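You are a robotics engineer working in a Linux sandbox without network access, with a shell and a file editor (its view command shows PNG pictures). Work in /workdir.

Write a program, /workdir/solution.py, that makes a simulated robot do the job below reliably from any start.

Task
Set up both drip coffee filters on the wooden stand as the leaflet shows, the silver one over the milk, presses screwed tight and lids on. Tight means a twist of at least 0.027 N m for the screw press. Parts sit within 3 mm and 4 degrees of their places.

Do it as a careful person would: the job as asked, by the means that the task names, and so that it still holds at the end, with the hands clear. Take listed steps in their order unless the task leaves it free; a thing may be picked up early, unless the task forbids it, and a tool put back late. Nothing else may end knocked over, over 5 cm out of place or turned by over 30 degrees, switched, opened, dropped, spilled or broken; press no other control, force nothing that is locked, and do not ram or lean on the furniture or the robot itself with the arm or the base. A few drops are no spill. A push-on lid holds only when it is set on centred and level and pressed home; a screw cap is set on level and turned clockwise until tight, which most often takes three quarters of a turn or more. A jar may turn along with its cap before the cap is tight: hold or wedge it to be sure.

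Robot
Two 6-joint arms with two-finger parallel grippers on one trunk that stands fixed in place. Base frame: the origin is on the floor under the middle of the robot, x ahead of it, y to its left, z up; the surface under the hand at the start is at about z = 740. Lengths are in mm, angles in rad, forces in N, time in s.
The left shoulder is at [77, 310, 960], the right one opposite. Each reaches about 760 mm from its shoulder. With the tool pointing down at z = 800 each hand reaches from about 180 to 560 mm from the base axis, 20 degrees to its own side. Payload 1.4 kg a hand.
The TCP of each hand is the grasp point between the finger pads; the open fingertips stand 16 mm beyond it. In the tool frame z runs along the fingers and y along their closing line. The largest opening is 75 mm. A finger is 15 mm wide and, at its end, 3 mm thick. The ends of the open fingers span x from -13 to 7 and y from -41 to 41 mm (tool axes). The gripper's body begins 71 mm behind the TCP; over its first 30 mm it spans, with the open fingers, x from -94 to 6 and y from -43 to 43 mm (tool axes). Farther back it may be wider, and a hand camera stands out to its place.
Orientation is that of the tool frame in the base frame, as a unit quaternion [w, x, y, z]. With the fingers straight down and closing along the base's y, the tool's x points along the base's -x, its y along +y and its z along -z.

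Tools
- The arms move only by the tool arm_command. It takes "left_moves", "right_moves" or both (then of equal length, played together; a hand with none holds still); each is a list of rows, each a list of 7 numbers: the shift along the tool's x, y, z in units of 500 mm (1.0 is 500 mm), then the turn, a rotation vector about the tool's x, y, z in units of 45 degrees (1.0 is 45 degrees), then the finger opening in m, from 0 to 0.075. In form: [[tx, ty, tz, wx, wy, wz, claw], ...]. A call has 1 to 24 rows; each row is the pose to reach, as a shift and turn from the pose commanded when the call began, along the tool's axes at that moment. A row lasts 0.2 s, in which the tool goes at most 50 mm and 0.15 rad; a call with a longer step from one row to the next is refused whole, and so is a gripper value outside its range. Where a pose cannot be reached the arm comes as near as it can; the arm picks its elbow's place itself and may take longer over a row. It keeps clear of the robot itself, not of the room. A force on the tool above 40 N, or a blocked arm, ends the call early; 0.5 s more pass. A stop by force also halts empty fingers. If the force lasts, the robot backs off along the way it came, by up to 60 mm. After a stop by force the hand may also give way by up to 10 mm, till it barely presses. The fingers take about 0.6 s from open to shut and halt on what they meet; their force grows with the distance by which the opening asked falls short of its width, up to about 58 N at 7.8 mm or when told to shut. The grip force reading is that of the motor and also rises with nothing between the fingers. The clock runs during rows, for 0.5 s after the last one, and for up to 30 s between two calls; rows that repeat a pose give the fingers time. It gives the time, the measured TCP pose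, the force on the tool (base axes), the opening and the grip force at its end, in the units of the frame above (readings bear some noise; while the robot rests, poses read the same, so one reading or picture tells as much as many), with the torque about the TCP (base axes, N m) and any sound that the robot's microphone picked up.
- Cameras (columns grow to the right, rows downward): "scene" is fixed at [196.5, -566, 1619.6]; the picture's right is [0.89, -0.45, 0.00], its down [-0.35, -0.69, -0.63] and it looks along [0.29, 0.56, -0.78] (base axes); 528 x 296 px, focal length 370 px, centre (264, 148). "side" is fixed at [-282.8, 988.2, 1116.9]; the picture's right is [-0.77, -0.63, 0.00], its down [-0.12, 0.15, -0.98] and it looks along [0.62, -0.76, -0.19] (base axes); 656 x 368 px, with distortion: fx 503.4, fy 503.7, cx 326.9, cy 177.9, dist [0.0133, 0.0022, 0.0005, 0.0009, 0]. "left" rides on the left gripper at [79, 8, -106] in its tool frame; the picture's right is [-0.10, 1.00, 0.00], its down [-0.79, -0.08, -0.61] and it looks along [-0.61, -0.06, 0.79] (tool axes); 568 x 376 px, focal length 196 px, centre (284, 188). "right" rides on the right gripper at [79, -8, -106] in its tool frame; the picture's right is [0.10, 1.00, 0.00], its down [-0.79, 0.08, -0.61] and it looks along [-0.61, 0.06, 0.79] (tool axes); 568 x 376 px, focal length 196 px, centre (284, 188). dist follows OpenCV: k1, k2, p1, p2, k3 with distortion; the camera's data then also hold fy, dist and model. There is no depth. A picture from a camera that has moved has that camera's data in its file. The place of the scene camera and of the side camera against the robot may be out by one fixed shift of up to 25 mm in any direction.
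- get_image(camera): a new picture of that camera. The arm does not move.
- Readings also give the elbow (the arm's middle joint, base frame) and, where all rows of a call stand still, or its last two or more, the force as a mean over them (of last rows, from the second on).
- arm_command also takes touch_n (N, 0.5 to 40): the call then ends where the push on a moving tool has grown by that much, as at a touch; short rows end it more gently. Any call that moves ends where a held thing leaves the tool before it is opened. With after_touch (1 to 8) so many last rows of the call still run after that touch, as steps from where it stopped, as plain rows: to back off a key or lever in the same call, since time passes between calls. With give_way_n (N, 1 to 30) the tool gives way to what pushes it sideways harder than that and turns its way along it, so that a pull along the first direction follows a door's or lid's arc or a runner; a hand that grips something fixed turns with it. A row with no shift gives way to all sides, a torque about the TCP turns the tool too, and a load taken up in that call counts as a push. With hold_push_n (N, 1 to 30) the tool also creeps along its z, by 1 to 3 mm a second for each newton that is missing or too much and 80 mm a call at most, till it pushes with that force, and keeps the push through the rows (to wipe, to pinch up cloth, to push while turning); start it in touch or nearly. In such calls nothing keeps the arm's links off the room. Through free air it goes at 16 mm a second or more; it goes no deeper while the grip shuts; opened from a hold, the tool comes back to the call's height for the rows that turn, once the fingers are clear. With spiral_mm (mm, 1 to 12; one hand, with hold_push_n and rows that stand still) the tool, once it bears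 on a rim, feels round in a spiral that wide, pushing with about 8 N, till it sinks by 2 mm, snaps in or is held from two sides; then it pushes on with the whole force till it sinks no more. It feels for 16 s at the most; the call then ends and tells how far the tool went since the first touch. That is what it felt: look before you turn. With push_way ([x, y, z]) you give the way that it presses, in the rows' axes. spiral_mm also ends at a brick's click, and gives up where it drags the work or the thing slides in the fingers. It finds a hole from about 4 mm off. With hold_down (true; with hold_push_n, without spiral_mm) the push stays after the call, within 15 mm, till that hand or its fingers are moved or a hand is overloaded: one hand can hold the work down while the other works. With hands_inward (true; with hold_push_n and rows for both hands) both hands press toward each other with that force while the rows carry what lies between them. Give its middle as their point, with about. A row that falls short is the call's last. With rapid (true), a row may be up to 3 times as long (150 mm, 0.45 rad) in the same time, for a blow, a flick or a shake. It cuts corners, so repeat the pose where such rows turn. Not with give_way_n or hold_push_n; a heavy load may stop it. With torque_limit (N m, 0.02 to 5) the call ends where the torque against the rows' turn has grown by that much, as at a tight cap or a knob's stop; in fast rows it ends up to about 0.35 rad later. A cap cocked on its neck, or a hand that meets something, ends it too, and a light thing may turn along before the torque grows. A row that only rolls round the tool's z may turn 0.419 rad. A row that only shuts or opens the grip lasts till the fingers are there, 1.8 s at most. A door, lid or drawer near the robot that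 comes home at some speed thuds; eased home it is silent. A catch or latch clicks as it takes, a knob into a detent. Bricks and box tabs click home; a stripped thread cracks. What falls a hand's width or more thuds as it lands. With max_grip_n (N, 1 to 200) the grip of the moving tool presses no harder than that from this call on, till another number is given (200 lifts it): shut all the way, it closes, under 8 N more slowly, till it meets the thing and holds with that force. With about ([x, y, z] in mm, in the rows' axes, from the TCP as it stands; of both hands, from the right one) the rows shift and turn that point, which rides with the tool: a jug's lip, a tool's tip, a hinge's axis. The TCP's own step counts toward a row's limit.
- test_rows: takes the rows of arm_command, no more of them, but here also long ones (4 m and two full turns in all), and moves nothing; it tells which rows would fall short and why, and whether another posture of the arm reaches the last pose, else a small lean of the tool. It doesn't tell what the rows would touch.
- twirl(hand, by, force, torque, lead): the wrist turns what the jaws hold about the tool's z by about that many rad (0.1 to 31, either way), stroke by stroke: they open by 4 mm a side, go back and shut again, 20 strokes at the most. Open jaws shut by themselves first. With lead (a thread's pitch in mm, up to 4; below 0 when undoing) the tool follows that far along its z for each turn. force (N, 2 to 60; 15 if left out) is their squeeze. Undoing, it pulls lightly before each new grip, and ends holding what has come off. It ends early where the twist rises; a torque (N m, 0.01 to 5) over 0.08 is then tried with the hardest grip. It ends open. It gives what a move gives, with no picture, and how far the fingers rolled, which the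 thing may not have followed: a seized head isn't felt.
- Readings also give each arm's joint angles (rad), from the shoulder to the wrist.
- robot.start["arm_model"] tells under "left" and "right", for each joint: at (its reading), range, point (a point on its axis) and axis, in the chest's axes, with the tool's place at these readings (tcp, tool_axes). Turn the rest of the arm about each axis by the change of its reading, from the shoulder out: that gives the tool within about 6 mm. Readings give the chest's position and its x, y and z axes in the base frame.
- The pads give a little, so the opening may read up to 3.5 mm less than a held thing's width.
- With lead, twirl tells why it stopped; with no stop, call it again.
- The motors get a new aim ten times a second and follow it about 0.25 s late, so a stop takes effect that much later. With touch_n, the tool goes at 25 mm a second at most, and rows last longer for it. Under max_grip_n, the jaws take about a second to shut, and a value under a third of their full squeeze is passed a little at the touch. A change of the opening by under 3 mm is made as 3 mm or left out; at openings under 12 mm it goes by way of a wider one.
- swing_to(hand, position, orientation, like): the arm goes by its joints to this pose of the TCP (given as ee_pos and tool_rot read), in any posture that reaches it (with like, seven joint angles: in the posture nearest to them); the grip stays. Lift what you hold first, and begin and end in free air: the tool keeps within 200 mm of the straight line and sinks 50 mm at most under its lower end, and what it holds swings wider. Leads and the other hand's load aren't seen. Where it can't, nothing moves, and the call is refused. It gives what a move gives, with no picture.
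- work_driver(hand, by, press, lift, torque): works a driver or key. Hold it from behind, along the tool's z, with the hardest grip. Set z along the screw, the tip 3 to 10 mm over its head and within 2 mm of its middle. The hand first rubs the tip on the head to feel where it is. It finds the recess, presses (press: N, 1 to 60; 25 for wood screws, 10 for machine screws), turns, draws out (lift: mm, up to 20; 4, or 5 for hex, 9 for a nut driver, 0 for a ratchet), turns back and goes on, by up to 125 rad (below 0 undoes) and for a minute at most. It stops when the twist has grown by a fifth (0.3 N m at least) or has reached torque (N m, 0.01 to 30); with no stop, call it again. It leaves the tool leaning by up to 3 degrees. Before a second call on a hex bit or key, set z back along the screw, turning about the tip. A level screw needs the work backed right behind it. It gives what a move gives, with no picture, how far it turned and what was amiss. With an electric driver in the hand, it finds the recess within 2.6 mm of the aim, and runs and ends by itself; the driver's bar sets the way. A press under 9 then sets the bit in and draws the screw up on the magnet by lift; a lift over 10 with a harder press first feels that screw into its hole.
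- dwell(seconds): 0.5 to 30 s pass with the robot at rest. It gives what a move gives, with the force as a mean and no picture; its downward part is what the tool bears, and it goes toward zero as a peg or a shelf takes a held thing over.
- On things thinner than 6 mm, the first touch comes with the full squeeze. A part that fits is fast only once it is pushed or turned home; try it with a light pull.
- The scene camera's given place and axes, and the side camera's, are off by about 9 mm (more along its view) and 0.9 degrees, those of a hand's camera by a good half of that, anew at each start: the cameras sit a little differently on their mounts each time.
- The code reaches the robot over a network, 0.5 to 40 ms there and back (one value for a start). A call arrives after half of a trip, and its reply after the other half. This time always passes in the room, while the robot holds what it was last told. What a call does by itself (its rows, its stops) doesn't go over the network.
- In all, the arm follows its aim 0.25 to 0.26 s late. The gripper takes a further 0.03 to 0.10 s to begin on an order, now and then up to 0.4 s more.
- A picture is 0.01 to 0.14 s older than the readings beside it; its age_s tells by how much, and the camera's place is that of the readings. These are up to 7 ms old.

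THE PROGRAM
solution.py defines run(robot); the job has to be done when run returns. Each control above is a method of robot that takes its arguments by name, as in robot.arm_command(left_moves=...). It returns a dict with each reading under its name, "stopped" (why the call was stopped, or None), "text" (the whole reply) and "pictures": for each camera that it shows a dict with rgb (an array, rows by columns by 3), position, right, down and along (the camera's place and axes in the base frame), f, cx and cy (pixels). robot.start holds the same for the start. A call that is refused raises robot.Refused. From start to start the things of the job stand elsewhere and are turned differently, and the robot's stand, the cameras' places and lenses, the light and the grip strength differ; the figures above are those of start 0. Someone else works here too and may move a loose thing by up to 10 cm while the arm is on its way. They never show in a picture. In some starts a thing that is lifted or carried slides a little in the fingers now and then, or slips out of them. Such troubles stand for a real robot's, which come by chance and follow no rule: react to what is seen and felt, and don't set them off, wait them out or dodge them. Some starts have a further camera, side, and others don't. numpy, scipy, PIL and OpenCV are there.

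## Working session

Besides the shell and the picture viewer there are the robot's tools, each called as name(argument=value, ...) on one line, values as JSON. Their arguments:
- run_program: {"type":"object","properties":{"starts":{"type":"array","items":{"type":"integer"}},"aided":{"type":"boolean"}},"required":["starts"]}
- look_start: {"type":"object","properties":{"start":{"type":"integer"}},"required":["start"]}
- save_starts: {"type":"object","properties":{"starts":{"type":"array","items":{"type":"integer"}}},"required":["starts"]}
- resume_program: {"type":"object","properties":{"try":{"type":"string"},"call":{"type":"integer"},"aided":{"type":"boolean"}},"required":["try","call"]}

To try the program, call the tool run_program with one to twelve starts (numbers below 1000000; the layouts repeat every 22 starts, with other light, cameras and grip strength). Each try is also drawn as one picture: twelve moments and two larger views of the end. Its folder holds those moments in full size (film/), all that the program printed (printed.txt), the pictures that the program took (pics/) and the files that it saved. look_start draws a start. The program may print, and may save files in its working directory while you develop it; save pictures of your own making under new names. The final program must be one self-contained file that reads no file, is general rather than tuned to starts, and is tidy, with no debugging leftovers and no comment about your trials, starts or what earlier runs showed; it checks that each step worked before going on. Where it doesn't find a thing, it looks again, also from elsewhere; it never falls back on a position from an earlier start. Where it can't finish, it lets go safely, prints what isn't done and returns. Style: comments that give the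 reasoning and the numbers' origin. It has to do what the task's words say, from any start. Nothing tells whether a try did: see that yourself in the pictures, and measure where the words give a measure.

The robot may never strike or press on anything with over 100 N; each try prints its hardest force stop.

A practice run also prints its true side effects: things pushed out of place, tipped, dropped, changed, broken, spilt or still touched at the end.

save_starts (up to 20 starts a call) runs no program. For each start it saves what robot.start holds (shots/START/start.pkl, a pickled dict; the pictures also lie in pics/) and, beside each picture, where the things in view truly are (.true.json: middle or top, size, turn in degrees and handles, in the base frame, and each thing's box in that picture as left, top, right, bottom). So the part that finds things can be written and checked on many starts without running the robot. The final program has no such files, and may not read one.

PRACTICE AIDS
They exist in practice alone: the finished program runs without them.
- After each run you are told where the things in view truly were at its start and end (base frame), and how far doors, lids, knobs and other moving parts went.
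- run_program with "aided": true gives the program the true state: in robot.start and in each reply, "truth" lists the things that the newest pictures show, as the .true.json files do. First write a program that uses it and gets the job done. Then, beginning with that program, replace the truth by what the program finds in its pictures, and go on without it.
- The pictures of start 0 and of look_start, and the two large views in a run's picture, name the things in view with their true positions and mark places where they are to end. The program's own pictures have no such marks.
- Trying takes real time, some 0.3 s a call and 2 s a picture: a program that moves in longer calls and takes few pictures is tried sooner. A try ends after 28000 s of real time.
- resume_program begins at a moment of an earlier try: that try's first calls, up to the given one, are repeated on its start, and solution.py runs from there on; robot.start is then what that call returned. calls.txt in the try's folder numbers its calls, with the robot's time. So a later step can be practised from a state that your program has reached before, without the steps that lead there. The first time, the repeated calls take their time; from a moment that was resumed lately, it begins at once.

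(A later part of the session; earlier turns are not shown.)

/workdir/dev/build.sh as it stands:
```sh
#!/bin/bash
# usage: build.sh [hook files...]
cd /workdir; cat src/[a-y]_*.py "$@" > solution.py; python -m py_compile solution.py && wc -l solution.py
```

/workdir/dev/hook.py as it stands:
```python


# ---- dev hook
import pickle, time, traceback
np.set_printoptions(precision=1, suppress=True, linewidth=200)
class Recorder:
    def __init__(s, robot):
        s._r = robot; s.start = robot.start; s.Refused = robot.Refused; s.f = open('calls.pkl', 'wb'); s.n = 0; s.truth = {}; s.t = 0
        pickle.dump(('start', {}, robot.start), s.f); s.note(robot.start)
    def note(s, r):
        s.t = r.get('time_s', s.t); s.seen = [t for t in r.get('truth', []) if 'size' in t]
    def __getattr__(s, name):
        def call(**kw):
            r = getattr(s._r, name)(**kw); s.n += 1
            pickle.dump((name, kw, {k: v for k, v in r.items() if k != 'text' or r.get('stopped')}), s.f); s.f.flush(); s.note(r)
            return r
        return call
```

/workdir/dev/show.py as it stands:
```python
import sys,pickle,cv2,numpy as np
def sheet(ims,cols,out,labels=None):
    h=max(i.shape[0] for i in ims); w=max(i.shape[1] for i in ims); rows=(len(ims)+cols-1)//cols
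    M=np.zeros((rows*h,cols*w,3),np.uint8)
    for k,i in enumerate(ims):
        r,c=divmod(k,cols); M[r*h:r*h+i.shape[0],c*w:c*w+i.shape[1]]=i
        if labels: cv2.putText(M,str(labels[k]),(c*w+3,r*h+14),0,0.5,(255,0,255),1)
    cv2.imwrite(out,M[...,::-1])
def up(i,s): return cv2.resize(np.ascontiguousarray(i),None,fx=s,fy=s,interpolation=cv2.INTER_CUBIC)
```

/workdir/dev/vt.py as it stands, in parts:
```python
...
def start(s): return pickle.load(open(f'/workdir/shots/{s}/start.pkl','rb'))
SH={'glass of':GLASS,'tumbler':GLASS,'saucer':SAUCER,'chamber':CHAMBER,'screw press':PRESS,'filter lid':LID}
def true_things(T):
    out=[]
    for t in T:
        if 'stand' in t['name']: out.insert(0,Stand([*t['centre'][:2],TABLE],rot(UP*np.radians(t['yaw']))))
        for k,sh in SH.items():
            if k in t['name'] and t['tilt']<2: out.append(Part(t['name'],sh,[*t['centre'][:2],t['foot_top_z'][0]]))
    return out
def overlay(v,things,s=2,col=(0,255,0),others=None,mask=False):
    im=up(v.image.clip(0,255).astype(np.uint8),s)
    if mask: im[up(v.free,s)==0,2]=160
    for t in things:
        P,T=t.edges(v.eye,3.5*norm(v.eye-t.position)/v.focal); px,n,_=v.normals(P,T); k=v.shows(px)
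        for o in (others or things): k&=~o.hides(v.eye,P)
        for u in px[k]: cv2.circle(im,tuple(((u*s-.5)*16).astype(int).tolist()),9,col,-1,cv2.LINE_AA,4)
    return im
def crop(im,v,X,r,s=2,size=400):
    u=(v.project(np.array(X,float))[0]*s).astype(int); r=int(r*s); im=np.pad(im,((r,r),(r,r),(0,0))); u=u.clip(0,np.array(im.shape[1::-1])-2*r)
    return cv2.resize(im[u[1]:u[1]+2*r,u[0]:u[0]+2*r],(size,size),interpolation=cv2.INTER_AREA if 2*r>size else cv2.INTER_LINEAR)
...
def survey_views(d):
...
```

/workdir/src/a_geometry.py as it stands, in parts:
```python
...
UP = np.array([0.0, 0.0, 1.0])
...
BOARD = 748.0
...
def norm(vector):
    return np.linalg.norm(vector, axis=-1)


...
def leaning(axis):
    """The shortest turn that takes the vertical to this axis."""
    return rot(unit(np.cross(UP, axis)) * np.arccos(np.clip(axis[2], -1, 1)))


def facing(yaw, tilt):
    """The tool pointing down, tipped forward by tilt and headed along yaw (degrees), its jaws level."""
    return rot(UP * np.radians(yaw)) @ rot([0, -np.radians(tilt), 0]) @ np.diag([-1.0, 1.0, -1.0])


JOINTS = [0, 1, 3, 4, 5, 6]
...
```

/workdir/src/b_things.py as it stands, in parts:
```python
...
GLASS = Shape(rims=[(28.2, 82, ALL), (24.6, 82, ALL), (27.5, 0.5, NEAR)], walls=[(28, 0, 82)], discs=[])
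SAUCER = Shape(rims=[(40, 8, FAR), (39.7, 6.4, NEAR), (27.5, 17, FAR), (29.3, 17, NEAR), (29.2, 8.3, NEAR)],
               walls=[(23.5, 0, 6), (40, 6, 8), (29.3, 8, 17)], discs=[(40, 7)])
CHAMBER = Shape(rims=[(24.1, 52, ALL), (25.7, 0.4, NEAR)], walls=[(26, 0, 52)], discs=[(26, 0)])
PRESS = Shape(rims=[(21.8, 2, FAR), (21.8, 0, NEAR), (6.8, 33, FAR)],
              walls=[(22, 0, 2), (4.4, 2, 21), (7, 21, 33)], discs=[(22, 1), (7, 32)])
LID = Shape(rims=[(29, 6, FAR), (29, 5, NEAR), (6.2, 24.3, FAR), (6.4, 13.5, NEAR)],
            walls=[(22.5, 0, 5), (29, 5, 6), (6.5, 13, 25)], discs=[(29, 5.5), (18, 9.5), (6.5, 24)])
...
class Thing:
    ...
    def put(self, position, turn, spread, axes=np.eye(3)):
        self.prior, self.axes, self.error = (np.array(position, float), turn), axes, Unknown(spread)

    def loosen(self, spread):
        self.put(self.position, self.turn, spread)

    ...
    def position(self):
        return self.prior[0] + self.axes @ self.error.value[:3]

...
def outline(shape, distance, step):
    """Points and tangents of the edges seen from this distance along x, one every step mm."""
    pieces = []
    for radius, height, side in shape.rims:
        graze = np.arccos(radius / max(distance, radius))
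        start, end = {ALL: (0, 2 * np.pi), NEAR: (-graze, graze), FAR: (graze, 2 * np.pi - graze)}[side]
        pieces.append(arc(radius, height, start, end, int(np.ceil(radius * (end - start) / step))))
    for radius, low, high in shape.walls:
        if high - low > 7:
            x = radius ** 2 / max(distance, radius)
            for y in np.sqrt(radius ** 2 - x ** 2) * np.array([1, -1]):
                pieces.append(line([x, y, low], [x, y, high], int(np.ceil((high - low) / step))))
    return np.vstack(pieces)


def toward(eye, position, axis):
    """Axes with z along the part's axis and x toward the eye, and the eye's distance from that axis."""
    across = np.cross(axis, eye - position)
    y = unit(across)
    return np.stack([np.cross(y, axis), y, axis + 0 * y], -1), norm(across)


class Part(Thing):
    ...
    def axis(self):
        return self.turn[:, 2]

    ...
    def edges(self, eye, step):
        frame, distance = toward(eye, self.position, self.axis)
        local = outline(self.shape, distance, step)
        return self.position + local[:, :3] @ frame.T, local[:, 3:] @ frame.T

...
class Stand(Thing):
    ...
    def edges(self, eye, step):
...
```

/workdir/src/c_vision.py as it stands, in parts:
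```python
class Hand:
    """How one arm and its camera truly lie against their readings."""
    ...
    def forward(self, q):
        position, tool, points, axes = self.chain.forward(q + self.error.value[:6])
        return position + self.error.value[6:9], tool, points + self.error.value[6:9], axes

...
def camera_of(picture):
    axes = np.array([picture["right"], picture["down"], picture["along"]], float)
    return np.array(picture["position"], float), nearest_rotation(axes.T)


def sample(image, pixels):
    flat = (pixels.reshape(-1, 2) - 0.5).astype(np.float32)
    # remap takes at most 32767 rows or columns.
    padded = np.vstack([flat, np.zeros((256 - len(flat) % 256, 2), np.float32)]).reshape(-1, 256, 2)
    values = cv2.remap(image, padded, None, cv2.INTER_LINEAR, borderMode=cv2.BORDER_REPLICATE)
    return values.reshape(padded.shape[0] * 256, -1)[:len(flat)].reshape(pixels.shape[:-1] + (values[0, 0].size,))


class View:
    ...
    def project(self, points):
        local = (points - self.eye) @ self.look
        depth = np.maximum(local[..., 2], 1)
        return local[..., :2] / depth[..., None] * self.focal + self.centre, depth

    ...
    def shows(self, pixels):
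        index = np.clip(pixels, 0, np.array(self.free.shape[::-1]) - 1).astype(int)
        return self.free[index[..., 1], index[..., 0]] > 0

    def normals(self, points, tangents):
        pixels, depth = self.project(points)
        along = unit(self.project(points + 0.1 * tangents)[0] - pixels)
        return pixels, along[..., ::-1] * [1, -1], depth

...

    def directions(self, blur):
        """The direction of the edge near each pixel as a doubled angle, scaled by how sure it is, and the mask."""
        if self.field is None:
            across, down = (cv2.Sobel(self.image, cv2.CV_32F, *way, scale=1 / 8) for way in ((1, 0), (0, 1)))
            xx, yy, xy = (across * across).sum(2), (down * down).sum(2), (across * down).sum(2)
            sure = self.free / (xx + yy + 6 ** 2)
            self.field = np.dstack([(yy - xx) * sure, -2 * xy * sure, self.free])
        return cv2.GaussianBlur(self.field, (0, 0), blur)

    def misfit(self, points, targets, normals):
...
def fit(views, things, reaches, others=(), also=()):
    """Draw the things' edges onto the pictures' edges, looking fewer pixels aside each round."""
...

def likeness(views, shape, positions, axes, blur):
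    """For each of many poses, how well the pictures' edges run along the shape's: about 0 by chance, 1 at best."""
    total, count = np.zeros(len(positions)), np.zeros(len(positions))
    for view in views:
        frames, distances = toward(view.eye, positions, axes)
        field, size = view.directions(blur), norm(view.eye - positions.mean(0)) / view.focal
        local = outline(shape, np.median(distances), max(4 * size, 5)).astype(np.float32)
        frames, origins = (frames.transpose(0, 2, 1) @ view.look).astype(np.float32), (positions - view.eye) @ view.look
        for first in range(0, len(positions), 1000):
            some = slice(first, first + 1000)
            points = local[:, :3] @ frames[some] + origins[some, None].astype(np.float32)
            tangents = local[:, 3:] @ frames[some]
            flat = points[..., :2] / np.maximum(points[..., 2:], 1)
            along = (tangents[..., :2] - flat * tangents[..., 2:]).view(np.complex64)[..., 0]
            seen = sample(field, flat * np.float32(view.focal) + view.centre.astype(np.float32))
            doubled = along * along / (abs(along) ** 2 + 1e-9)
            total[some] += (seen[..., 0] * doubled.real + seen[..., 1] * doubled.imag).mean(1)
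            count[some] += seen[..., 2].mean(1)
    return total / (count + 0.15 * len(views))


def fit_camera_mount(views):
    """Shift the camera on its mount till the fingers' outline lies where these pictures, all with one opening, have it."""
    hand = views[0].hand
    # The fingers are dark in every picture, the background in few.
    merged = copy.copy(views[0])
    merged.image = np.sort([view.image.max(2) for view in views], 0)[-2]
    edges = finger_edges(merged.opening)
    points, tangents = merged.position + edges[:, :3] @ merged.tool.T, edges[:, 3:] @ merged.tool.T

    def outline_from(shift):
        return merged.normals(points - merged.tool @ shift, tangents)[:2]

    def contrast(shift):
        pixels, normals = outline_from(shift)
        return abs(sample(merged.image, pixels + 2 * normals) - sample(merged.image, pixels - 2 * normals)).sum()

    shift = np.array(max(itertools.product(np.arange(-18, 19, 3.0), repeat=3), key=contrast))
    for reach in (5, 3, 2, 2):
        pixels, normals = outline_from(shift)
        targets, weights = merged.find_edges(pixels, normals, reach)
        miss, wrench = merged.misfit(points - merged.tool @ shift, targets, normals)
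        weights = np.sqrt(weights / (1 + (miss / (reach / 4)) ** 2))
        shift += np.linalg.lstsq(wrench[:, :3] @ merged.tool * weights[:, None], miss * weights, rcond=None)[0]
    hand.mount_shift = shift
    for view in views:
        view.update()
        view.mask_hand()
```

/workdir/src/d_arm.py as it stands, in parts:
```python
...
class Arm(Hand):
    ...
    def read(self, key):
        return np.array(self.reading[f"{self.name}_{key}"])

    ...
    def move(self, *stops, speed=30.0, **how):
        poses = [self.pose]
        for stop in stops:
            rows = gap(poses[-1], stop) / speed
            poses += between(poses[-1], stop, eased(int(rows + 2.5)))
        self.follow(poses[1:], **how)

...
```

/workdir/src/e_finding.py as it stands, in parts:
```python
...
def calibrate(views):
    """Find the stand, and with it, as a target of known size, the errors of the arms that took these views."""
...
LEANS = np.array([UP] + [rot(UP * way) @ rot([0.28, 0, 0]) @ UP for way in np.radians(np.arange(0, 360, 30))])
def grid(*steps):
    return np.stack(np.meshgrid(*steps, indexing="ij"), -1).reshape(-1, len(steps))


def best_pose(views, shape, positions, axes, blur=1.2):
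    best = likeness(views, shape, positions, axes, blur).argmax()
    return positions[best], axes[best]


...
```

View /workdir/pics/a.png

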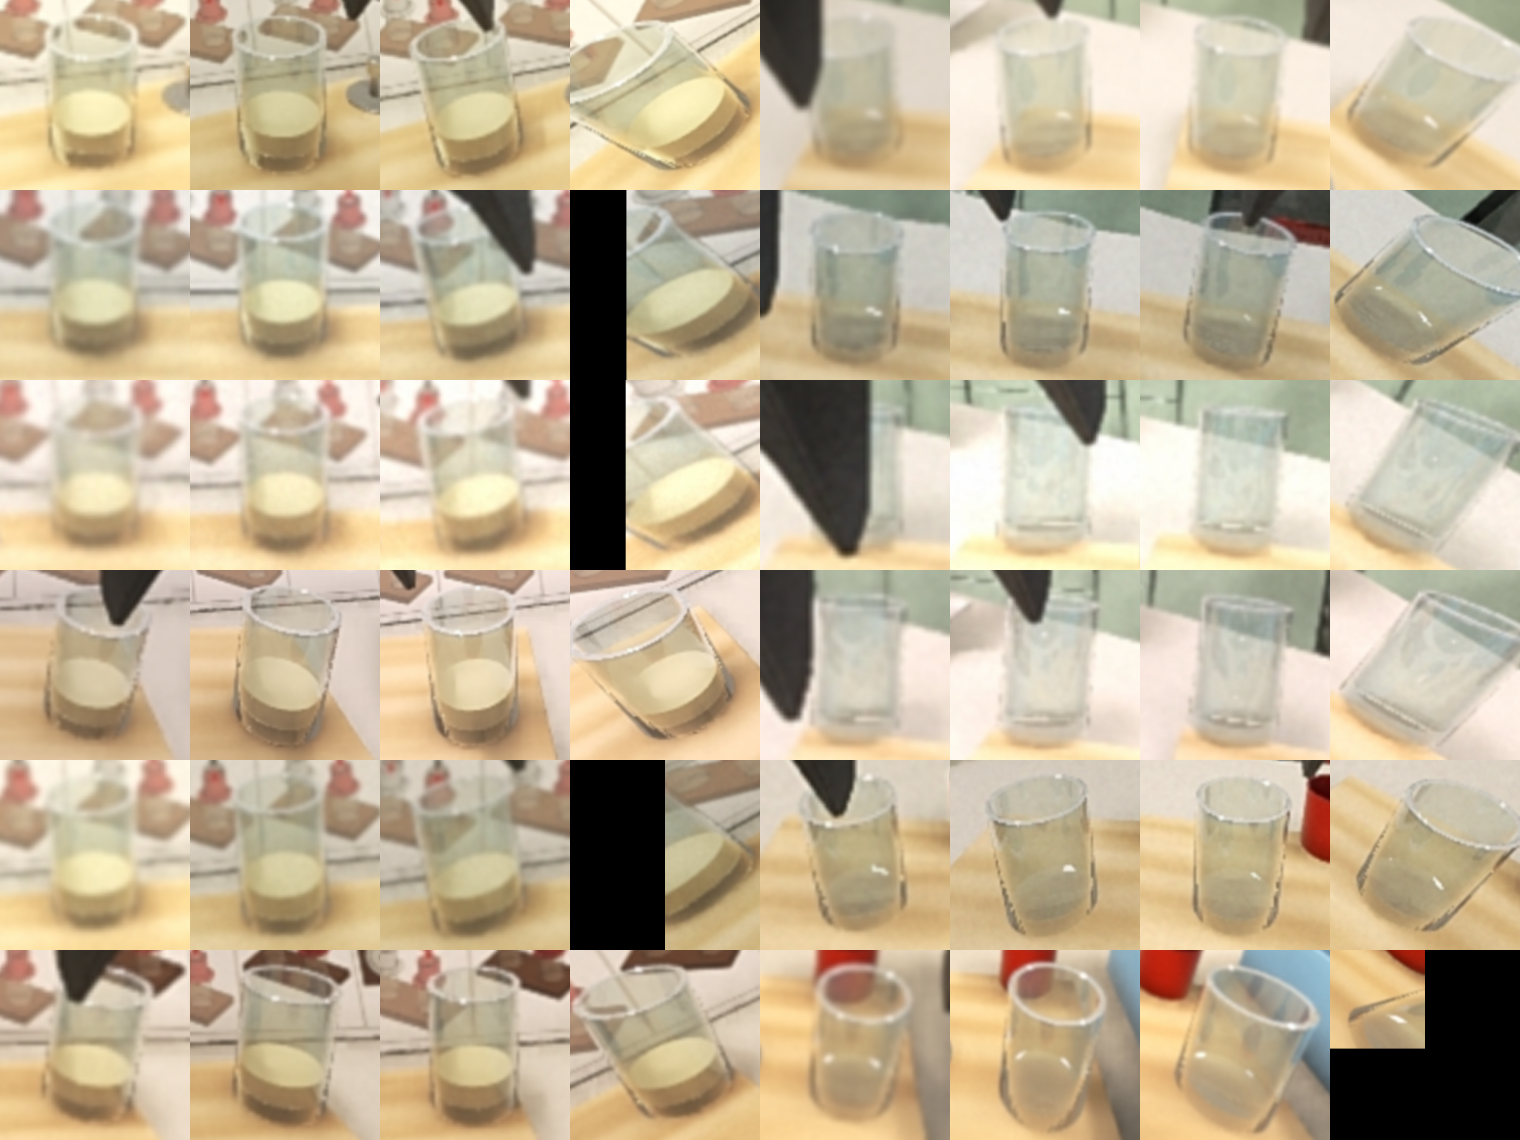

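```bash
cd /workdir; python - <<'E'
s=open('/workdir/src/c_vision.py').read()
s=s.replace('''    def directions(self, blur):''','''    def directions(self, blur, others):''')
s=s.replace('''        return cv2.GaussianBlur(self.field, (0, 0), blur)
''','''        field = self.field.copy()
        for other in others:
            pixels, depth = self.project(other.edges(self.eye, 8)[0])
            if depth.min() > 20:
                hull = cv2.convexHull(pixels.astype(np.int32))
                cv2.fillConvexPoly(field, hull, 0)
                cv2.polylines(field, [hull], True, 0, 3)
        return cv2.GaussianBlur(field, (0, 0), blur)
''')
s=s.replace("def likeness(views, shape, positions, axes, blur):","def likeness(views, shape, positions, axes, blur, others=()):")
s=s.replace("view.directions(blur),","view.directions(blur, others),")
s=s.replace('''    def normals(self''','''    def colours(self, points):
        pixels = self.project(points)[0]
        return sample(self.image, pixels), self.shows(pixels)

    def normals(self''')
open('/workdir/src/c_vision.py','w').write(s)
s=open('/workdir/src/e_finding.py').read()
s=s[:s.index('def best_pose')]+'''def settle_on(views, part, positions, axes, others):
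    """Move the part to the likeliest of these poses, refine that, and note how like the pictures it then is."""
    best = likeness(views, part.shape, positions, axes, 1.2, others).argmax()
    part.put(positions[best], leaning(axes[best]), [5, 5, 3, 0.1, 0.1, 0])
    fit(views, [part], (4, 2), others)
    part.likeness = likeness(views, part.shape, part.position[None], part.axis[None], 0.7, others)[0]


def candidates(views, shape, low, high, others):
    """The likeliest places for this shape within a rectangle of the table, upright or leaning off a board."""
    places = grid(np.arange(low[0], high[0], 4), np.arange(low[1], high[1], 4), [BOARD - 2])
    scores = likeness(views, shape, places, np.tile(UP, (len(places), 1)), 1.3, others)
    near = grid(*[np.linspace(-1, 1, 9) * (6 + shape.height / 8)] * 2, [0])
    axes = np.repeat(LEANS, len(near), 0)
    for _ in range(4):
        place = places[scores.argmax()]
        scores[norm(places - place) < 30] = -1
        feet = place + np.tile(near, (len(LEANS), 1)) - (axes - UP) * [1, 1, 0] * shape.height / 2
        part = Part("", shape)
        settle_on(views, part, feet, axes, others)
        if part.position[0] < FARTHEST and all(norm(part.position - other.position) > 40 for other in others):
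            yield part


def colour_at(views, points):
    seen = [colours[shown] for view in views for colours, shown in [view.colours(points)]]
    return np.median(np.vstack([*seen, np.full(3, 128)]), 0)


def redness(views, part):
    middle = part.position + part.axis * min(part.shape.height / 2, 8 + part.shape.height / 4)
    red, green, _ = colour_at(views, middle + grid([-14, 14], [-14, 14], [0]))
    return red / green


def milkiness(views, glass):
    """Milk shows as a lit surface 22 mm up over a shaded wall; an empty glass is about evenly bright there."""
    ratios = [1.0]
    for view in views:
        frame = toward(view.eye, glass.position, glass.axis)[0]
        colours, shown = view.colours(glass.position + np.array([[6, 0, 22], [25, 0, 14]]) @ frame.T)
        if shown.all():
            ratios.append(colours[0].sum() / colours[1].sum())
    return np.median(ratios)


FARTHEST = 725.0
KINDS = {SAUCER: "saucer", LID: "lid", CHAMBER: "chamber", PRESS: "press", GLASS: "glass"}


def find_parts(views, stand):
    """Both of each part, the one for the silver filter first. What is found is blanked out for the search of the rest."""
    found, pairs = [stand], {}
    sides = {hand: [view for view in views if view.hand is hand] for hand in {view.hand for view in views}}
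    for shape, kind in KINDS.items():
        pool = [(part, own) for hand, own in sides.items() for part in candidates(
            own, shape, (330, min(-20, hand.side * 550)), (FARTHEST + 15, max(20, hand.side * 550)), found)]
        pair = []
        for part, own in sorted(pool, key=lambda entry: -entry[0].likeness):
            if len(pair) < 2 and all(norm(part.position - other.position) > 40 for other in pair):
                part.silver = (milkiness(own, part) if shape is GLASS else
                               part.position[1] if shape is PRESS else -redness(own, part))
                pair.append(part)
        part.pool = sorted(p.likeness for p, _ in pool)[::-1]; pair[0].pool = part.pool
        pairs[shape] = sorted(pair, key=lambda part: -part.silver)
        for part, colour in zip(pairs[shape], ("silver", "red")):
            part.name = f"{colour} filter's {kind}"
        found += pair
    return pairs
'''
open('/workdir/src/e_finding.py','w').write(s)
E
cat > dev/t8.py <<'E'
exec(open('/workdir/dev/vt.py').read())
N={GLASS:'G',SAUCER:'S',CHAMBER:'C',PRESS:'P',LID:'L'}
for d in sys.argv[1:]:
    H,V,T=survey_views(d); t0=time.time()
    for v in V: fit_camera_mount(v)
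    W=V[0]+V[1]; S=calibrate(W)
    pairs=find_parts(W,S); P=[p for q in pairs.values() for p in q]; t1=time.time()
    for p in P: p.loosen([5,5,3,.1,.1,0])
    fit(W,[S]+P,(3,2),also=H+W)
    t=[t for t in T if 'stand' in t['name']][0]; off=S.position[:2]-t['centre'][:2]
    TP=[(sh,np.array(t['centre'][:2])+off,t['tilt'],'silver' in t['name'] or 'milk' in t['name']) for t in T for k,sh in SH.items() if k in t['name']]; o=''
    for sh in N:
        o+=' |'+N[sh]
        for i,p in enumerate(pairs[sh]):
            c=(p.position+p.axis*sh.height/2)[:2]; near=min(TP,key=lambda t:norm(t[1]-c)); e=norm(near[1]-c)
            o+=' %d'%(p.likeness*100)+('*%d'%e if e<12 and near[0] is sh and abs(p.lean-near[2])<3 and (sh is PRESS or near[3]==(i==0)) else 'BAD')+('(%.2f)'%abs(p.silver) if sh is not PRESS else '')
        o+=' >%d'%(100*[p.pool for p in pairs[sh] if hasattr(p,'pool')][0][2])
    print(d[-2:],o,'%.0f %.0f'%(t1-t0,time.time()-t1))
E
python dev/t8.py 016_start{0..10}
```

```text
t0  |G 42BAD(1.11) 43BAD(1.03) >42 |S 64*1(1.03) 68*2(3.61) >37 |C 55*3(1.19) 70*2(3.50) >34 |P 39*2 52*2 >28 |L 59*4(1.02) 65*2(3.20) >37 9 1
t1  |G 42BAD(1.11) 47BAD(1.04) >35 |S 61*1(0.99) 57*1(3.54) >42 |C 55*2(1.17) 72*1(3.40) >32 |P 51*2 41*1 >34 |L 70*1(0.97) 63*1(3.49) >31 9 1
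t2  |G 40*2(1.49) 41*2(1.13) >25 |S 64*1(1.08) 62*2(3.74) >45 |C 46*3(1.16) 65*4(4.77) >38 |P 50*1 54*3 >34 |L 58*3(1.02) 67*3(2.95) >36 9 1
t3  |G 32BAD(1.11) 32BAD(1.02) >31 |S 63*2(1.02) 59*3(3.35) >47 |C 50*4(1.18) 68*4(4.64) >34 |P 47*3 51*3 >32 |L 59*4(1.01) 69*3(3.26) >34 9 1
t4  |G 44*1(1.60) 43BAD(1.03) >36 |S 62*2(1.04) 66*2(3.50) >36 |C 57*2(1.19) 53*3(4.94) >34 |P 42*2 47*2 >37 |L 59*2(1.04) 64*2(3.49) >38 10 1
t5  |G 41*0(1.56) 43*1(1.19) >22 |S 57*1(1.03) 63*1(3.62) >36 |C 56*2(1.19) 69*1(3.76) >31 |P 44*1 47*3 >33 |L 62*2(1.02) 61*3(2.73) >35 9 1
t6  |G 31*5(1.52) 42*1(1.09) >30 |S 66*1(1.02) 60*1(3.60) >35 |C 57*2(1.20) 68*2(4.39) >36 |P 48*2 49*2 >33 |L 56*3(1.01) 65*2(3.57) >34 9 1
t7  |G 42BAD(1.09) 41BAD(1.03) >36 |S 64*2(0.99) 66*2(3.16) >45 |C 66*0(1.17) 73*3(4.45) >36 |P 42*2 47*2 >34 |L 68*2(1.02) 63*3(2.82) >33 9 1
t8  |G 40*1(1.69) 45*1(1.23) >28 |S 65*0(0.99) 60*1(3.67) >45 |C 59*2(1.13) 72*2(4.17) >34 |P 42*2 50*1 >36 |L 55*3(0.95) 71*0(2.73) >39 9 1
t9  |G 39*2(1.56) 48*2(1.02) >32 |S 66*2(1.05) 67*2(3.66) >35 |C 59*3(1.28) 65*3(4.31) >35 |P 50*3 54*3 >33 |L 65*3(1.06) 63*2(3.11) >34 9 1
10  |G 37*2(1.51) 42*2(1.14) >21 |S 58*2(0.99) 61*4(4.09) >34 |C 67*1(1.15) 58*3(4.09) >35 |P 50*2 47*2 >35 |L 62*2(1.02) 63*2(2.89) >36 9 1
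```

```bash
cd /workdir; cat > dev/t9.py <<'E'
exec(open('/workdir/dev/vt.py').read())
ims=[]
for s in (0,1,3,4,7):
    H,V,T=survey_views(f'016_start{s}')
    for v in V: fit_camera_mount(v)
    S=calibrate(V[0]+V[1]); oth=[S]+[t for t in true_things(T)[1:] if t.shape is not GLASS]
    for v,h in zip(V,H):
        for p in candidates(v,GLASS,(330,min(-20,h.side*550)),(740,max(20,h.side*550)),oth):
            if p.likeness>.3 and min(norm(p.position[:2]-t['centre'][:2]) for t in T)>25:
                print(s,h.name,p.position,p.axis*10,p.likeness); ims.append(crop(overlay(v[3],[p],4),v[3],p.position+[0,0,40],50,4,250)[::-1,::-1])
sheet(ims,6,'/workdir/pics/a.png')
E
python dev/t9.py
```

```text
0 left [719.2  36.4 747.7] [ 3.3 -0.   9.4] 0.4363930452341374
0 right [718.    0.7 748.2] [ 3.4 -0.   9.4] 0.4252313856186633
0 right [ 706.  -479.7  747. ] [ 2.9 -1.   9.5] 0.3139193428439766
1 left [722.2  92.6 747.3] [ 3.3 -0.2  9.5] 0.47472560230220806
3 right [ 715.6 -453.3  745. ] [3.4 0.1 9.4] 0.3241016782361555
4 left [717.    0.7 749. ] [3.4 0.1 9.4] 0.4303504351735489
7 left [718.6  15.3 748.2] [3.5 0.1 9.4] 0.41736431213284586
7 right [ 704.2 -481.9  747.4] [ 2.9 -0.9  9.5] 0.31105246102623874
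```

View /workdir/pics/a.png

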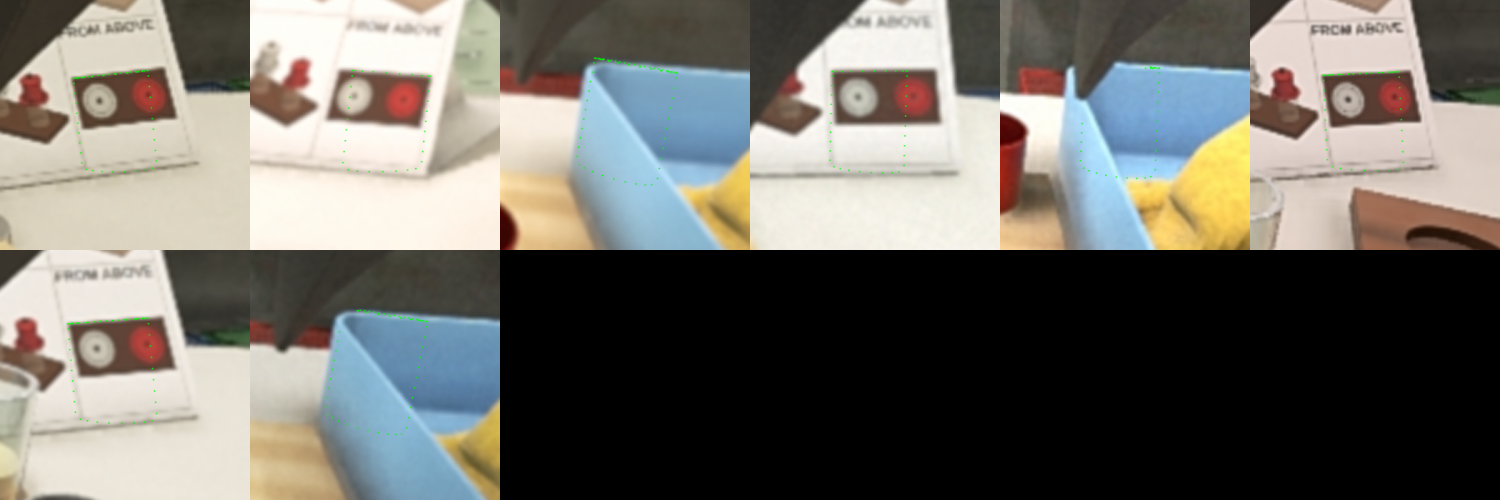

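```bash
cd /workdir; python - <<'E'
s=open('/workdir/src/b_things.py').read()
s=s.replace("    return np.vstack(pieces)\n\n\ndef toward","    return pieces\n\n\ndef toward")
s=s.replace("local = outline(self.shape, distance, step)","local = np.vstack(outline(self.shape, distance, step))")
open('/workdir/src/b_things.py','w').write(s)
s=open('/workdir/src/c_vision.py').read()
i=s.index('def likeness'); j=s.index('def fit_camera_mount')
s=s[:i]+'''def likeness(views, shape, positions, axes, blur, others=()):
    """For each of many poses, how well the pictures' edges run along the shape's: about 0 by chance, 1 at best."""
    total = np.zeros((2, len(positions), len(outline(shape, 100, 10))))
    for view in views:
        frames, distances = toward(view.eye, positions, axes)
        field, size = view.directions(blur, others), norm(view.eye - positions.mean(0)) / view.focal
        pieces = outline(shape, max(np.median(distances), 50), max(4 * size, 5))
        local = np.vstack(pieces).astype(np.float32)
        means = np.repeat(np.diag([1 / len(piece) for piece in pieces]), [len(piece) for piece in pieces], 0)
        frames, origins = (frames.transpose(0, 2, 1) @ view.look).astype(np.float32), (positions - view.eye) @ view.look
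        for first in range(0, len(positions), 1000):
            some = slice(first, first + 1000)
            points = local[:, :3] @ frames[some] + origins[some, None].astype(np.float32)
            tangents = local[:, 3:] @ frames[some]
            flat = points[..., :2] / np.maximum(points[..., 2:], 1)
            along = (tangents[..., :2] - flat * tangents[..., 2:]).view(np.complex64)[..., 0]
            seen = sample(field, flat * np.float32(view.focal) + view.centre.astype(np.float32))
            doubled = along * along / (abs(along) ** 2 + 1e-9)
            total[:, some] += np.array([seen[..., 0] * doubled.real + seen[..., 1] * doubled.imag, seen[..., 2]]) @ means
    # Each rim and wall counts alike, and by the root of its score, so that one long straight edge can't carry a shape.
    weights = total[1] + 0.1 * len(views)
    return ((np.sqrt(np.maximum(total[0] / weights, 0)) * weights).sum(1) / weights.sum(1)) ** 2


'''+s[j:]
open('/workdir/src/c_vision.py','w').write(s)
E
python dev/t8.py 016_start{0..10}
```

```text
t0  |G 42*4(1.58) 47*1(1.11) >36 |S 59*1(1.03) 56*2(3.70) >48 |C 55*4(1.19) 73*2(3.49) >39 |P 34*2 48*2 >17 |L 64*4(1.02) 64*2(3.20) >18 9 1
t1  |G 46BAD(1.11) 39BAD(1.04) >36 |S 52*1(1.00) 51*1(3.49) >41 |C 57*2(1.17) 75*1(3.40) >39 |P 51*2 40*1 >21 |L 73*1(0.97) 62*1(3.49) >19 9 1
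t2  |G 42*2(1.49) 46*2(1.13) >31 |S 59*1(1.08) 56*2(3.74) >53 |C 50BAD(1.42) 69*4(4.77) >47 |P 45*1 47*3 >10 |L 61*3(1.02) 66*3(2.96) >20 9 1
t3  |G 32*4(1.54) 36*3(1.11) >20 |S 55BAD(1.02) 52*3(3.35) >50 |C 50*4(1.18) 72*5(4.64) >38 |P 42*4 44*4 >15 |L 66*4(1.01) 64*3(3.26) >24 9 1
t4  |G 47*1(1.60) 39*2(1.09) >34 |S 53*2(1.04) 57*2(3.54) >45 |C 57*2(1.19) 62*4(4.94) >40 |P 42*2 39*3 >25 |L 64*2(1.04) 67*3(3.49) >23 9 1
t5  |G 44*0(1.56) 46*1(1.19) >29 |S 52*1(1.03) 52*0(3.69) >50 |C 55*1(1.18) 72*1(3.76) >39 |P 40*1 48*3 >17 |L 65*2(1.02) 60*3(2.73) >18 9 1
t6  |G 39BAD(2.21) 46*2(1.09) >31 |S 57BAD(1.03) 52*1(3.68) >44 |C 54*2(1.20) 72*2(4.39) >43 |P 42*2 42*2 >19 |L 60*3(1.01) 67*2(3.57) >19 9 1
t7  |G 37*4(1.56) 46*2(1.09) >33 |S 58*2(0.99) 56*2(3.16) >53 |C 64*1(1.17) 77*3(4.45) >40 |P 36*2 40*2 >21 |L 71*2(1.02) 55*4(2.82) >18 9 1
t8  |G 42*1(1.69) 49*1(1.23) >27 |S 59*0(0.99) 49*1(3.67) >45 |C 59*2(1.13) 74*2(4.17) >39 |P 46*2 42*1 >25 |L 56*3(0.95) 67*1(2.73) >20 9 1
t9  |G 40*2(1.56) 51*3(1.02) >25 |S 60BAD(1.04) 56*2(3.54) >44 |C 54*3(1.28) 67*4(4.31) >41 |P 49*3 47*3 >18 |L 70*3(1.06) 65*3(3.09) >16 9 1
10  |G 38*2(1.51) 46*2(1.14) >26 |S 50*2(0.99) 50*4(4.05) >42 |C 65*1(1.15) 63*3(4.09) >43 |P 43*2 45*2 >24 |L 68*2(1.02) 61*2(2.89) >23 9 1
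```

```bash
cd /workdir; python - <<'E'
s=open('/workdir/src/c_vision.py').read()
s=s.replace('''    weights = total[1] + 0.1 * len(views)
    return ((np.sqrt(np.maximum(total[0] / weights, 0)) * weights).sum(1) / weights.sum(1)) ** 2
''','''    weights = total[1] + 0.1 * len(views)
    scores = np.maximum(total[0] / weights, 0)
    weights = weights * np.array([len(piece) for piece in pieces]) ** MODE[0]
    return ((scores ** MODE[1] * weights).sum(1) / weights.sum(1)) ** (1 / MODE[1])
''')
s=s.replace("def likeness(","MODE = [1, 1]\n\n\ndef likeness(")
open('/workdir/src/c_vision.py','w').write(s)
E
cat > dev/t10.py <<'E'
exec(open('/workdir/dev/vt.py').read())
N={GLASS:'G',SAUCER:'S',CHAMBER:'C',PRESS:'P',LID:'L'}; D=[]
modes=[(1,1),(1,.5),(.5,.5),(0,.5),(0,1),(.5,.25)]
for s in range(11):
    H,V,T=survey_views(f'016_start{s}')
    for v in V: fit_camera_mount(v)
    W=V[0]+V[1]; S=calibrate(W)
    t=[t for t in T if 'stand' in t['name']][0]; off=S.position[:2]-t['centre'][:2]
    TP=[(sh,np.array(t['centre'][:2])+off,t['tilt']) for t in T for k,sh in SH.items() if k in t['name']]
    for sh in N:
        for v,h in zip(V,H):
            MODE[:]=(1,.5)
            for p in list(candidates(v,sh,(330,min(-20,h.side*550)),(740,max(20,h.side*550)),[S])):
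                c=(p.position+p.axis*sh.height/2)[:2]; near=min(TP,key=lambda t:norm(t[1]-c)); e=norm(near[1]-c); f=[]
                for m in modes: MODE[:]=m; f.append(likeness(v,sh,p.position[None],p.axis[None],.7,[S])[0])
                D.append(dict(s=s,h=h.name,sh=N[sh],kind='true' if e<12 and near[0] is sh and abs(p.lean-near[2])<4 else 'off' if e<30 and near[0] is sh else 'other' if e<45 else 'bg',f=f+[p.agreement],p=p.position,lean=p.lean,r=norm(c-[60,300*h.side])))
pickle.dump(D,open('/workdir/dev/cand.pkl','wb'))
E
python dev/t10.py; cat > dev/t11.py <<'E'
import pickle,numpy as np
np.set_printoptions(precision=2,suppress=True,linewidth=190)
D=[d for d in pickle.load(open('/workdir/dev/cand.pkl','rb')) if d['r']<690]
for sh in 'GSCPL':
    for k in ('true','off','other','bg'):
        F=np.array([d['f'] for d in D if d['sh']==sh and d['kind']==k])
        if len(F): print(sh,k,len(F),F.min(0) if k=='true' else F.max(0),np.median(F,0))
for d in D:
    if d['kind']=='off' or d['kind']=='bg' and d['f'][1]>.28: print(d['s'],d['sh'],d['kind'],d['p'].round(),round(d['lean']),np.array(d['f']))
E
python dev/t11.py
```

```text
G true 23 [0.33 0.31 0.31 0.31 0.33 0.31 0.57] [0.43 0.43 0.43 0.43 0.44 0.43 0.68]
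G other 10 [0.31 0.29 0.29 0.29 0.37 0.27 0.42] [0.23 0.2  0.21 0.22 0.26 0.18 0.34]
G bg 42 [0.37 0.33 0.37 0.39 0.42 0.35 0.55] [0.25 0.22 0.21 0.2  0.24 0.16 0.28]
S true 22 [0.62 0.61 0.58 0.5  0.52 0.57 0.76] [0.68 0.67 0.64 0.57 0.58 0.64 0.83]
S other 29 [0.49 0.47 0.49 0.54 0.57 0.47 0.48] [0.37 0.35 0.35 0.37 0.38 0.34 0.39]
S bg 32 [0.33 0.32 0.32 0.31 0.35 0.3  0.55] [0.3  0.27 0.26 0.25 0.28 0.23 0.3 ]
C true 21 [0.54 0.53 0.52 0.51 0.51 0.52 0.73] [0.69 0.69 0.67 0.65 0.65 0.67 0.84]
C other 32 [0.38 0.35 0.39 0.43 0.45 0.38 0.59] [0.3  0.28 0.3  0.34 0.36 0.29 0.51]
C bg 32 [0.46 0.42 0.45 0.47 0.5  0.44 0.5 ] [0.34 0.29 0.31 0.33 0.37 0.25 0.29]
P true 22 [0.3  0.24 0.22 0.21 0.3  0.12 0.62] [0.52 0.5  0.47 0.43 0.44 0.45 0.81]
P other 16 [0.41 0.33 0.29 0.28 0.4  0.18 0.53] [0.29 0.21 0.14 0.09 0.18 0.06 0.46]
P bg 50 [0.45 0.39 0.31 0.21 0.33 0.2  0.48] [0.33 0.24 0.19 0.12 0.22 0.09 0.34]
L true 22 [0.6  0.6  0.58 0.56 0.57 0.58 0.79] [0.69 0.68 0.67 0.65 0.65 0.67 0.86]
L other 31 [0.51 0.43 0.29 0.17 0.29 0.21 0.74] [0.41 0.33 0.22 0.12 0.22 0.11 0.54]
L bg 34 [0.47 0.42 0.33 0.22 0.34 0.21 0.57] [0.37 0.31 0.24 0.14 0.25 0.13 0.35]
0 G bg [ 706. -480.  747.] 18 [0.37 0.3  0.26 0.23 0.31 0.17 0.42]
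0 S bg [396.  37. 746.] 14 [0.32 0.28 0.26 0.22 0.28 0.2  0.27]
0 S bg [542. -76. 747.] 17 [0.31 0.3  0.29 0.29 0.33 0.27 0.3 ]
0 C bg [480. -70. 746.] 17 [0.38 0.32 0.34 0.35 0.42 0.26 0.21]
0 C bg [503. -73. 745.] 17 [0.4  0.33 0.36 0.38 0.45 0.28 0.28]
0 P bg [558. -87. 748.] 23 [0.44 0.36 0.27 0.17 0.3  0.15 0.45]
0 L bg [385.  38. 747.] 13 [0.37 0.31 0.24 0.14 0.25 0.14 0.29]
0 L bg [554. -79. 746.] 17 [0.46 0.4  0.3  0.18 0.31 0.17 0.46]
0 L bg [374. -55. 746.] 15 [0.4  0.34 0.25 0.14 0.26 0.13 0.38]
1 C bg [717. 205. 745.] 21 [0.34 0.29 0.26 0.23 0.3  0.16 0.5 ]
1 C bg [423. -49. 747.] 20 [0.34 0.28 0.31 0.33 0.39 0.25 0.29]
1 P bg [423. -58. 747.] 18 [0.42 0.35 0.28 0.19 0.3  0.18 0.32]
1 L bg [417. -50. 747.] 13 [0.38 0.32 0.24 0.14 0.25 0.14 0.31]
2 S bg [464. -65. 747.] 15 [0.32 0.28 0.28 0.27 0.31 0.25 0.23]
2 C bg [447.  19. 747.] 19 [0.38 0.34 0.36 0.37 0.4  0.34 0.27]
2 C bg [453. -72. 747.] 19 [0.46 0.42 0.45 0.47 0.5  0.44 0.32]
2 C bg [504. -68. 745.] 16 [0.34 0.29 0.31 0.31 0.36 0.24 0.22]
2 P bg [446. -74. 748.] 17 [0.41 0.32 0.24 0.16 0.29 0.12 0.34]
2 L bg [453. -66. 745.] 17 [0.45 0.38 0.3  0.2  0.33 0.18 0.34]
3 C bg [405. -11. 745.] 18 [0.44 0.37 0.39 0.4  0.47 0.31 0.39]
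3 C bg [535.  21. 746.] 17 [0.37 0.3  0.33 0.35 0.42 0.25 0.38]
3 P bg [403. -17. 747.] 17 [0.4  0.29 0.21 0.13 0.27 0.09 0.41]
3 L bg [570. 114. 748.] 18 [0.33 0.29 0.22 0.13 0.23 0.13 0.32]
3 L bg [408. -13. 746.] 16 [0.42 0.34 0.26 0.16 0.29 0.14 0.42]
3 L bg [588.  33. 747.] 18 [0.36 0.3  0.23 0.14 0.25 0.12 0.46]
4 S bg [560.  92. 745.] 0 [0.32 0.3  0.31 0.31 0.35 0.29 0.39]
4 S bg [ 520. -105.  746.] 18 [0.33 0.32 0.32 0.31 0.34 0.3  0.27]
4 P bg [ 529. -118.  748.] 18 [0.45 0.37 0.29 0.2  0.33 0.16 0.42]
4 P bg [461. -73. 749.] 15 [0.4  0.32 0.25 0.16 0.29 0.12 0.37]
4 L bg [565.  90. 748.] 17 [0.39 0.33 0.26 0.16 0.27 0.15 0.35]
4 L bg [ 527. -110.  748.] 15 [0.46 0.41 0.33 0.21 0.33 0.21 0.34]
4 L bg [469. -74. 747.] 16 [0.41 0.36 0.28 0.17 0.29 0.17 0.32]
5 C bg [454.  73. 748.] 17 [0.35 0.31 0.34 0.36 0.38 0.32 0.25]
5 C bg [ 423. -127.  746.] 19 [0.33 0.3  0.33 0.36 0.38 0.32 0.3 ]
5 P bg [ 507. -144.  748.] 20 [0.4  0.34 0.26 0.17 0.27 0.16 0.43]
5 L bg [ 503. -137.  746.] 18 [0.43 0.38 0.29 0.18 0.29 0.18 0.42]
5 L bg [ 430. -127.  745.] 18 [0.36 0.3  0.23 0.14 0.25 0.13 0.36]
6 G bg [469. -62. 746.] 17 [0.36 0.33 0.37 0.39 0.42 0.35 0.28]
6 G bg [ 714. -448.  747.] 19 [0.36 0.28 0.24 0.2  0.27 0.15 0.55]
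6 C bg [467. -64. 745.] 17 [0.45 0.42 0.45 0.47 0.49 0.44 0.33]
6 C bg [498. -64. 745.] 14 [0.36 0.3  0.33 0.35 0.42 0.25 0.3 ]
6 P bg [464. -69. 747.] 17 [0.41 0.32 0.25 0.17 0.3  0.13 0.37]
6 P bg [551. -69. 747.] 21 [0.4  0.34 0.27 0.19 0.28 0.17 0.46]
6 L bg [471. -62. 747.] 18 [0.41 0.35 0.27 0.17 0.29 0.16 0.38]
6 L bg [548. -62. 747.] 20 [0.42 0.37 0.28 0.17 0.29 0.16 0.4 ]
7 G bg [ 704. -482.  747.] 17 [0.36 0.3  0.27 0.24 0.31 0.18 0.46]
7 S bg [540.  12. 746.] 14 [0.31 0.29 0.29 0.29 0.33 0.27 0.37]
7 C bg [374. -38. 745.] 17 [0.44 0.37 0.39 0.41 0.48 0.31 0.37]
7 P bg [535. 101. 750.] 23 [0.34 0.28 0.22 0.15 0.24 0.13 0.34]
7 P bg [371. -45. 747.] 18 [0.44 0.34 0.25 0.15 0.29 0.11 0.43]
7 P bg [560.  12. 746.] 23 [0.37 0.29 0.22 0.14 0.26 0.11 0.41]
7 L bg [376. -37. 745.] 19 [0.45 0.37 0.29 0.17 0.31 0.16 0.38]
7 L bg [555.  19. 746.] 19 [0.37 0.31 0.22 0.13 0.24 0.11 0.46]
8 S bg [488. -36. 747.] 2 [0.33 0.31 0.3  0.29 0.33 0.27 0.35]
8 C bg [423. -36. 747.] 20 [0.41 0.34 0.37 0.39 0.45 0.3  0.31]
8 P bg [505. -41. 748.] 20 [0.45 0.39 0.31 0.21 0.32 0.2  0.48]
8 P bg [419. -41. 747.] 18 [0.38 0.29 0.22 0.13 0.26 0.1  0.39]
8 L bg [501. -33. 746.] 18 [0.47 0.42 0.33 0.22 0.34 0.21 0.46]
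8 L bg [428. -37. 746.] 16 [0.37 0.3  0.22 0.12 0.24 0.11 0.35]
9 S bg [560. -55. 747.] 19 [0.32 0.31 0.3  0.31 0.34 0.28 0.29]
9 C bg [531. -52. 747.] 20 [0.39 0.32 0.35 0.37 0.44 0.27 0.25]
9 P bg [574. -66. 748.] 23 [0.42 0.33 0.25 0.16 0.29 0.13 0.42]
9 L bg [570. -58. 747.] 19 [0.42 0.36 0.26 0.15 0.27 0.14 0.4 ]
10 S bg [543.   9. 746.] 0 [0.31 0.29 0.28 0.26 0.3  0.25 0.38]
10 S bg [ 439. -149.  745.] 17 [0.32 0.3  0.3  0.28 0.31 0.27 0.23]
10 C bg [ 444. -163.  744.] 17 [0.41 0.37 0.41 0.44 0.46 0.39 0.26]
10 P bg [562.  13. 748.] 19 [0.39 0.31 0.24 0.16 0.27 0.13 0.38]
10 P bg [ 439. -168.  745.] 16 [0.4  0.34 0.28 0.21 0.32 0.18 0.3 ]
10 L bg [558.   7. 747.] 15 [0.39 0.33 0.26 0.17 0.27 0.15 0.41]
10 L bg [ 440. -158.  746.] 16 [0.4  0.34 0.27 0.17 0.29 0.16 0.29]
10 L bg [404. -92. 747.] 15 [0.35 0.3  0.22 0.12 0.23 0.12 0.36]
```

```bash
cd /workdir; cat > dev/t9.py <<'E'
exec(open('/workdir/dev/vt.py').read())
ims=[]
for s in range(40):
    st=start(s)
    if 'side' not in st['pictures']: continue
    p=st['pictures']['side']; h=Hand(st,'left'); P,R=h.forward(np.array(st['left_joint angles'])[JOINTS])[:2]
    eye,look=camera_of(p); pr=lambda X:((X-eye)@look)[...,:2]/((X-eye)@look)[...,2:]*p['f']+[p['cx'],p['cy']]
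    u=pr(P+R@[10,0,-110]).astype(int); r=95
    im=np.pad(p['rgb'],((r,r),(r,r),(0,0)))[u[1]:u[1]+2*r,u[0]:u[0]+2*r]; im=up(((im/255.)**0.5*255).astype(np.uint8),3)
    if len(ims)<3: print(s,eye,norm(eye-P)/p['f']/3)
    if im.shape[0]==im.shape[1]: ims.append(im)
sheet(ims[:3],3,'/workdir/pics/a.png')
E
python dev/t9.py
```

```text
0 [-282.8  988.2 1116.9] 0.5246281286720844
1 [ 863.7 -800.4 1135.1] 0.9312379300003122
2 [ 269.4  876.  1236.1] 0.36046829373581907Traceback (most recent call last):
  File "/workdir/dev/t9.py", line 9, in <module>
    im=np.pad(p['rgb'],((r,r),(r,r),(0,0)))[u[1]:u[1]+2*r,u[0]:u[0]+2*r]; im=up(((im/255.)**0.5*255).astype(np.uint8),3)
                                                                             ~~^^^^^^^^^^^^^^^^^^^^^^^^^^^^^^^^^^^^^^^^^
  File "/workdir/dev/show.py", line 9, in up
    def up(i,s): return cv2.resize(np.ascontiguousarray(i),None,fx=s,fy=s,interpolation=cv2.INTER_CUBIC)
                        ~~~~~~~~~~^^^^^^^^^^^^^^^^^^^^^^^^^^^^^^^^^^^^^^^^^^^^^^^^^^^^^^^^^^^^^^^^^^^^^^
cv2.error: OpenCV(4.12.0) /io/opencv/modules/imgproc/src/resize.cpp:4208: error: (-215:Assertion failed) !ssize.empty() in function 'resize'
```

View /workdir/pics/a.png

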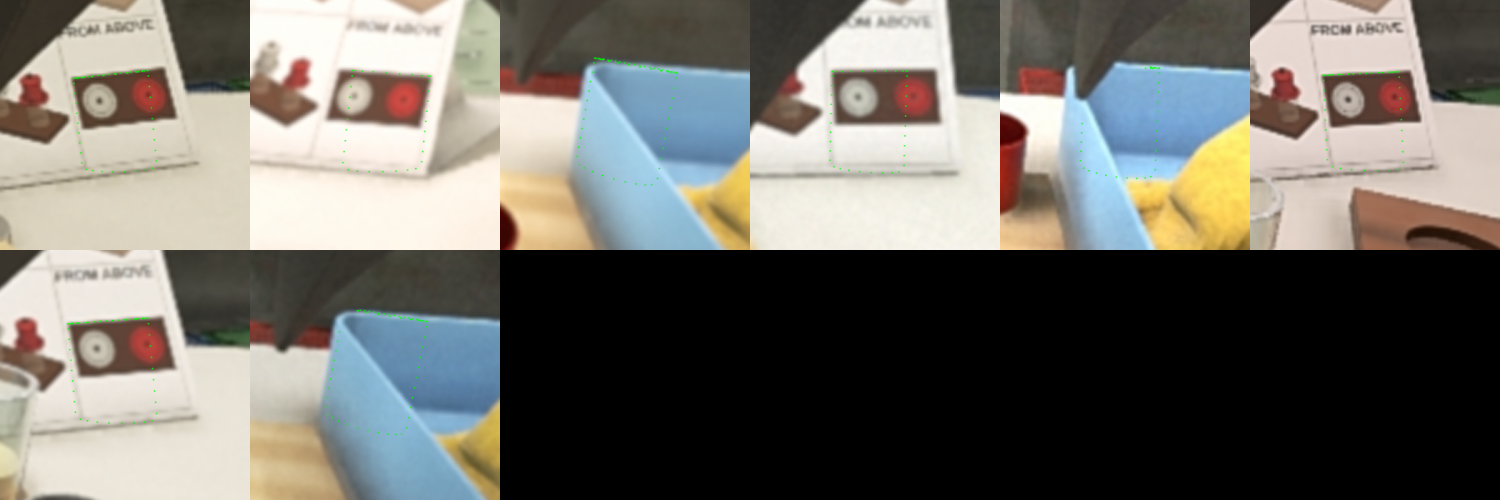

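```bash
cd /workdir; cat > dev/e1.py <<'E'
def run(robot):
    robot=Recorder(robot)
    a,b=Arm(robot,'left'),Arm(robot,'right')
    a.error.value[:9]=[*np.radians([-0.2,0.13,0.37,2.07,0.13,-2.98]),7.7,-3.3,-2.1]; b.error.value[:9]=[*np.radians([-0.44,-0.4,0.24,-0.02,-0.69,-0.88]),-1.9,1.5,-1.7]
    L=[]
    b.move((np.array([400,-200,930.]),facing(60,50))); b.move((np.array([400,-130,930.]),facing(80,75)))
    for p,yaw,tilt in (((440,90,880),0,30),((370,30,880),-70,30),((440,110,880),30,60)):
        a.move((np.array(p,float),facing(yaw,tilt))); v=b.look(); L.append((v.image,v.eye,v.look,a.pose))
    pickle.dump(L,open('hand.pkl','wb'))
E
dev/build.sh dev/hook.py dev/e1.py
```

```text
761 solution.py
```

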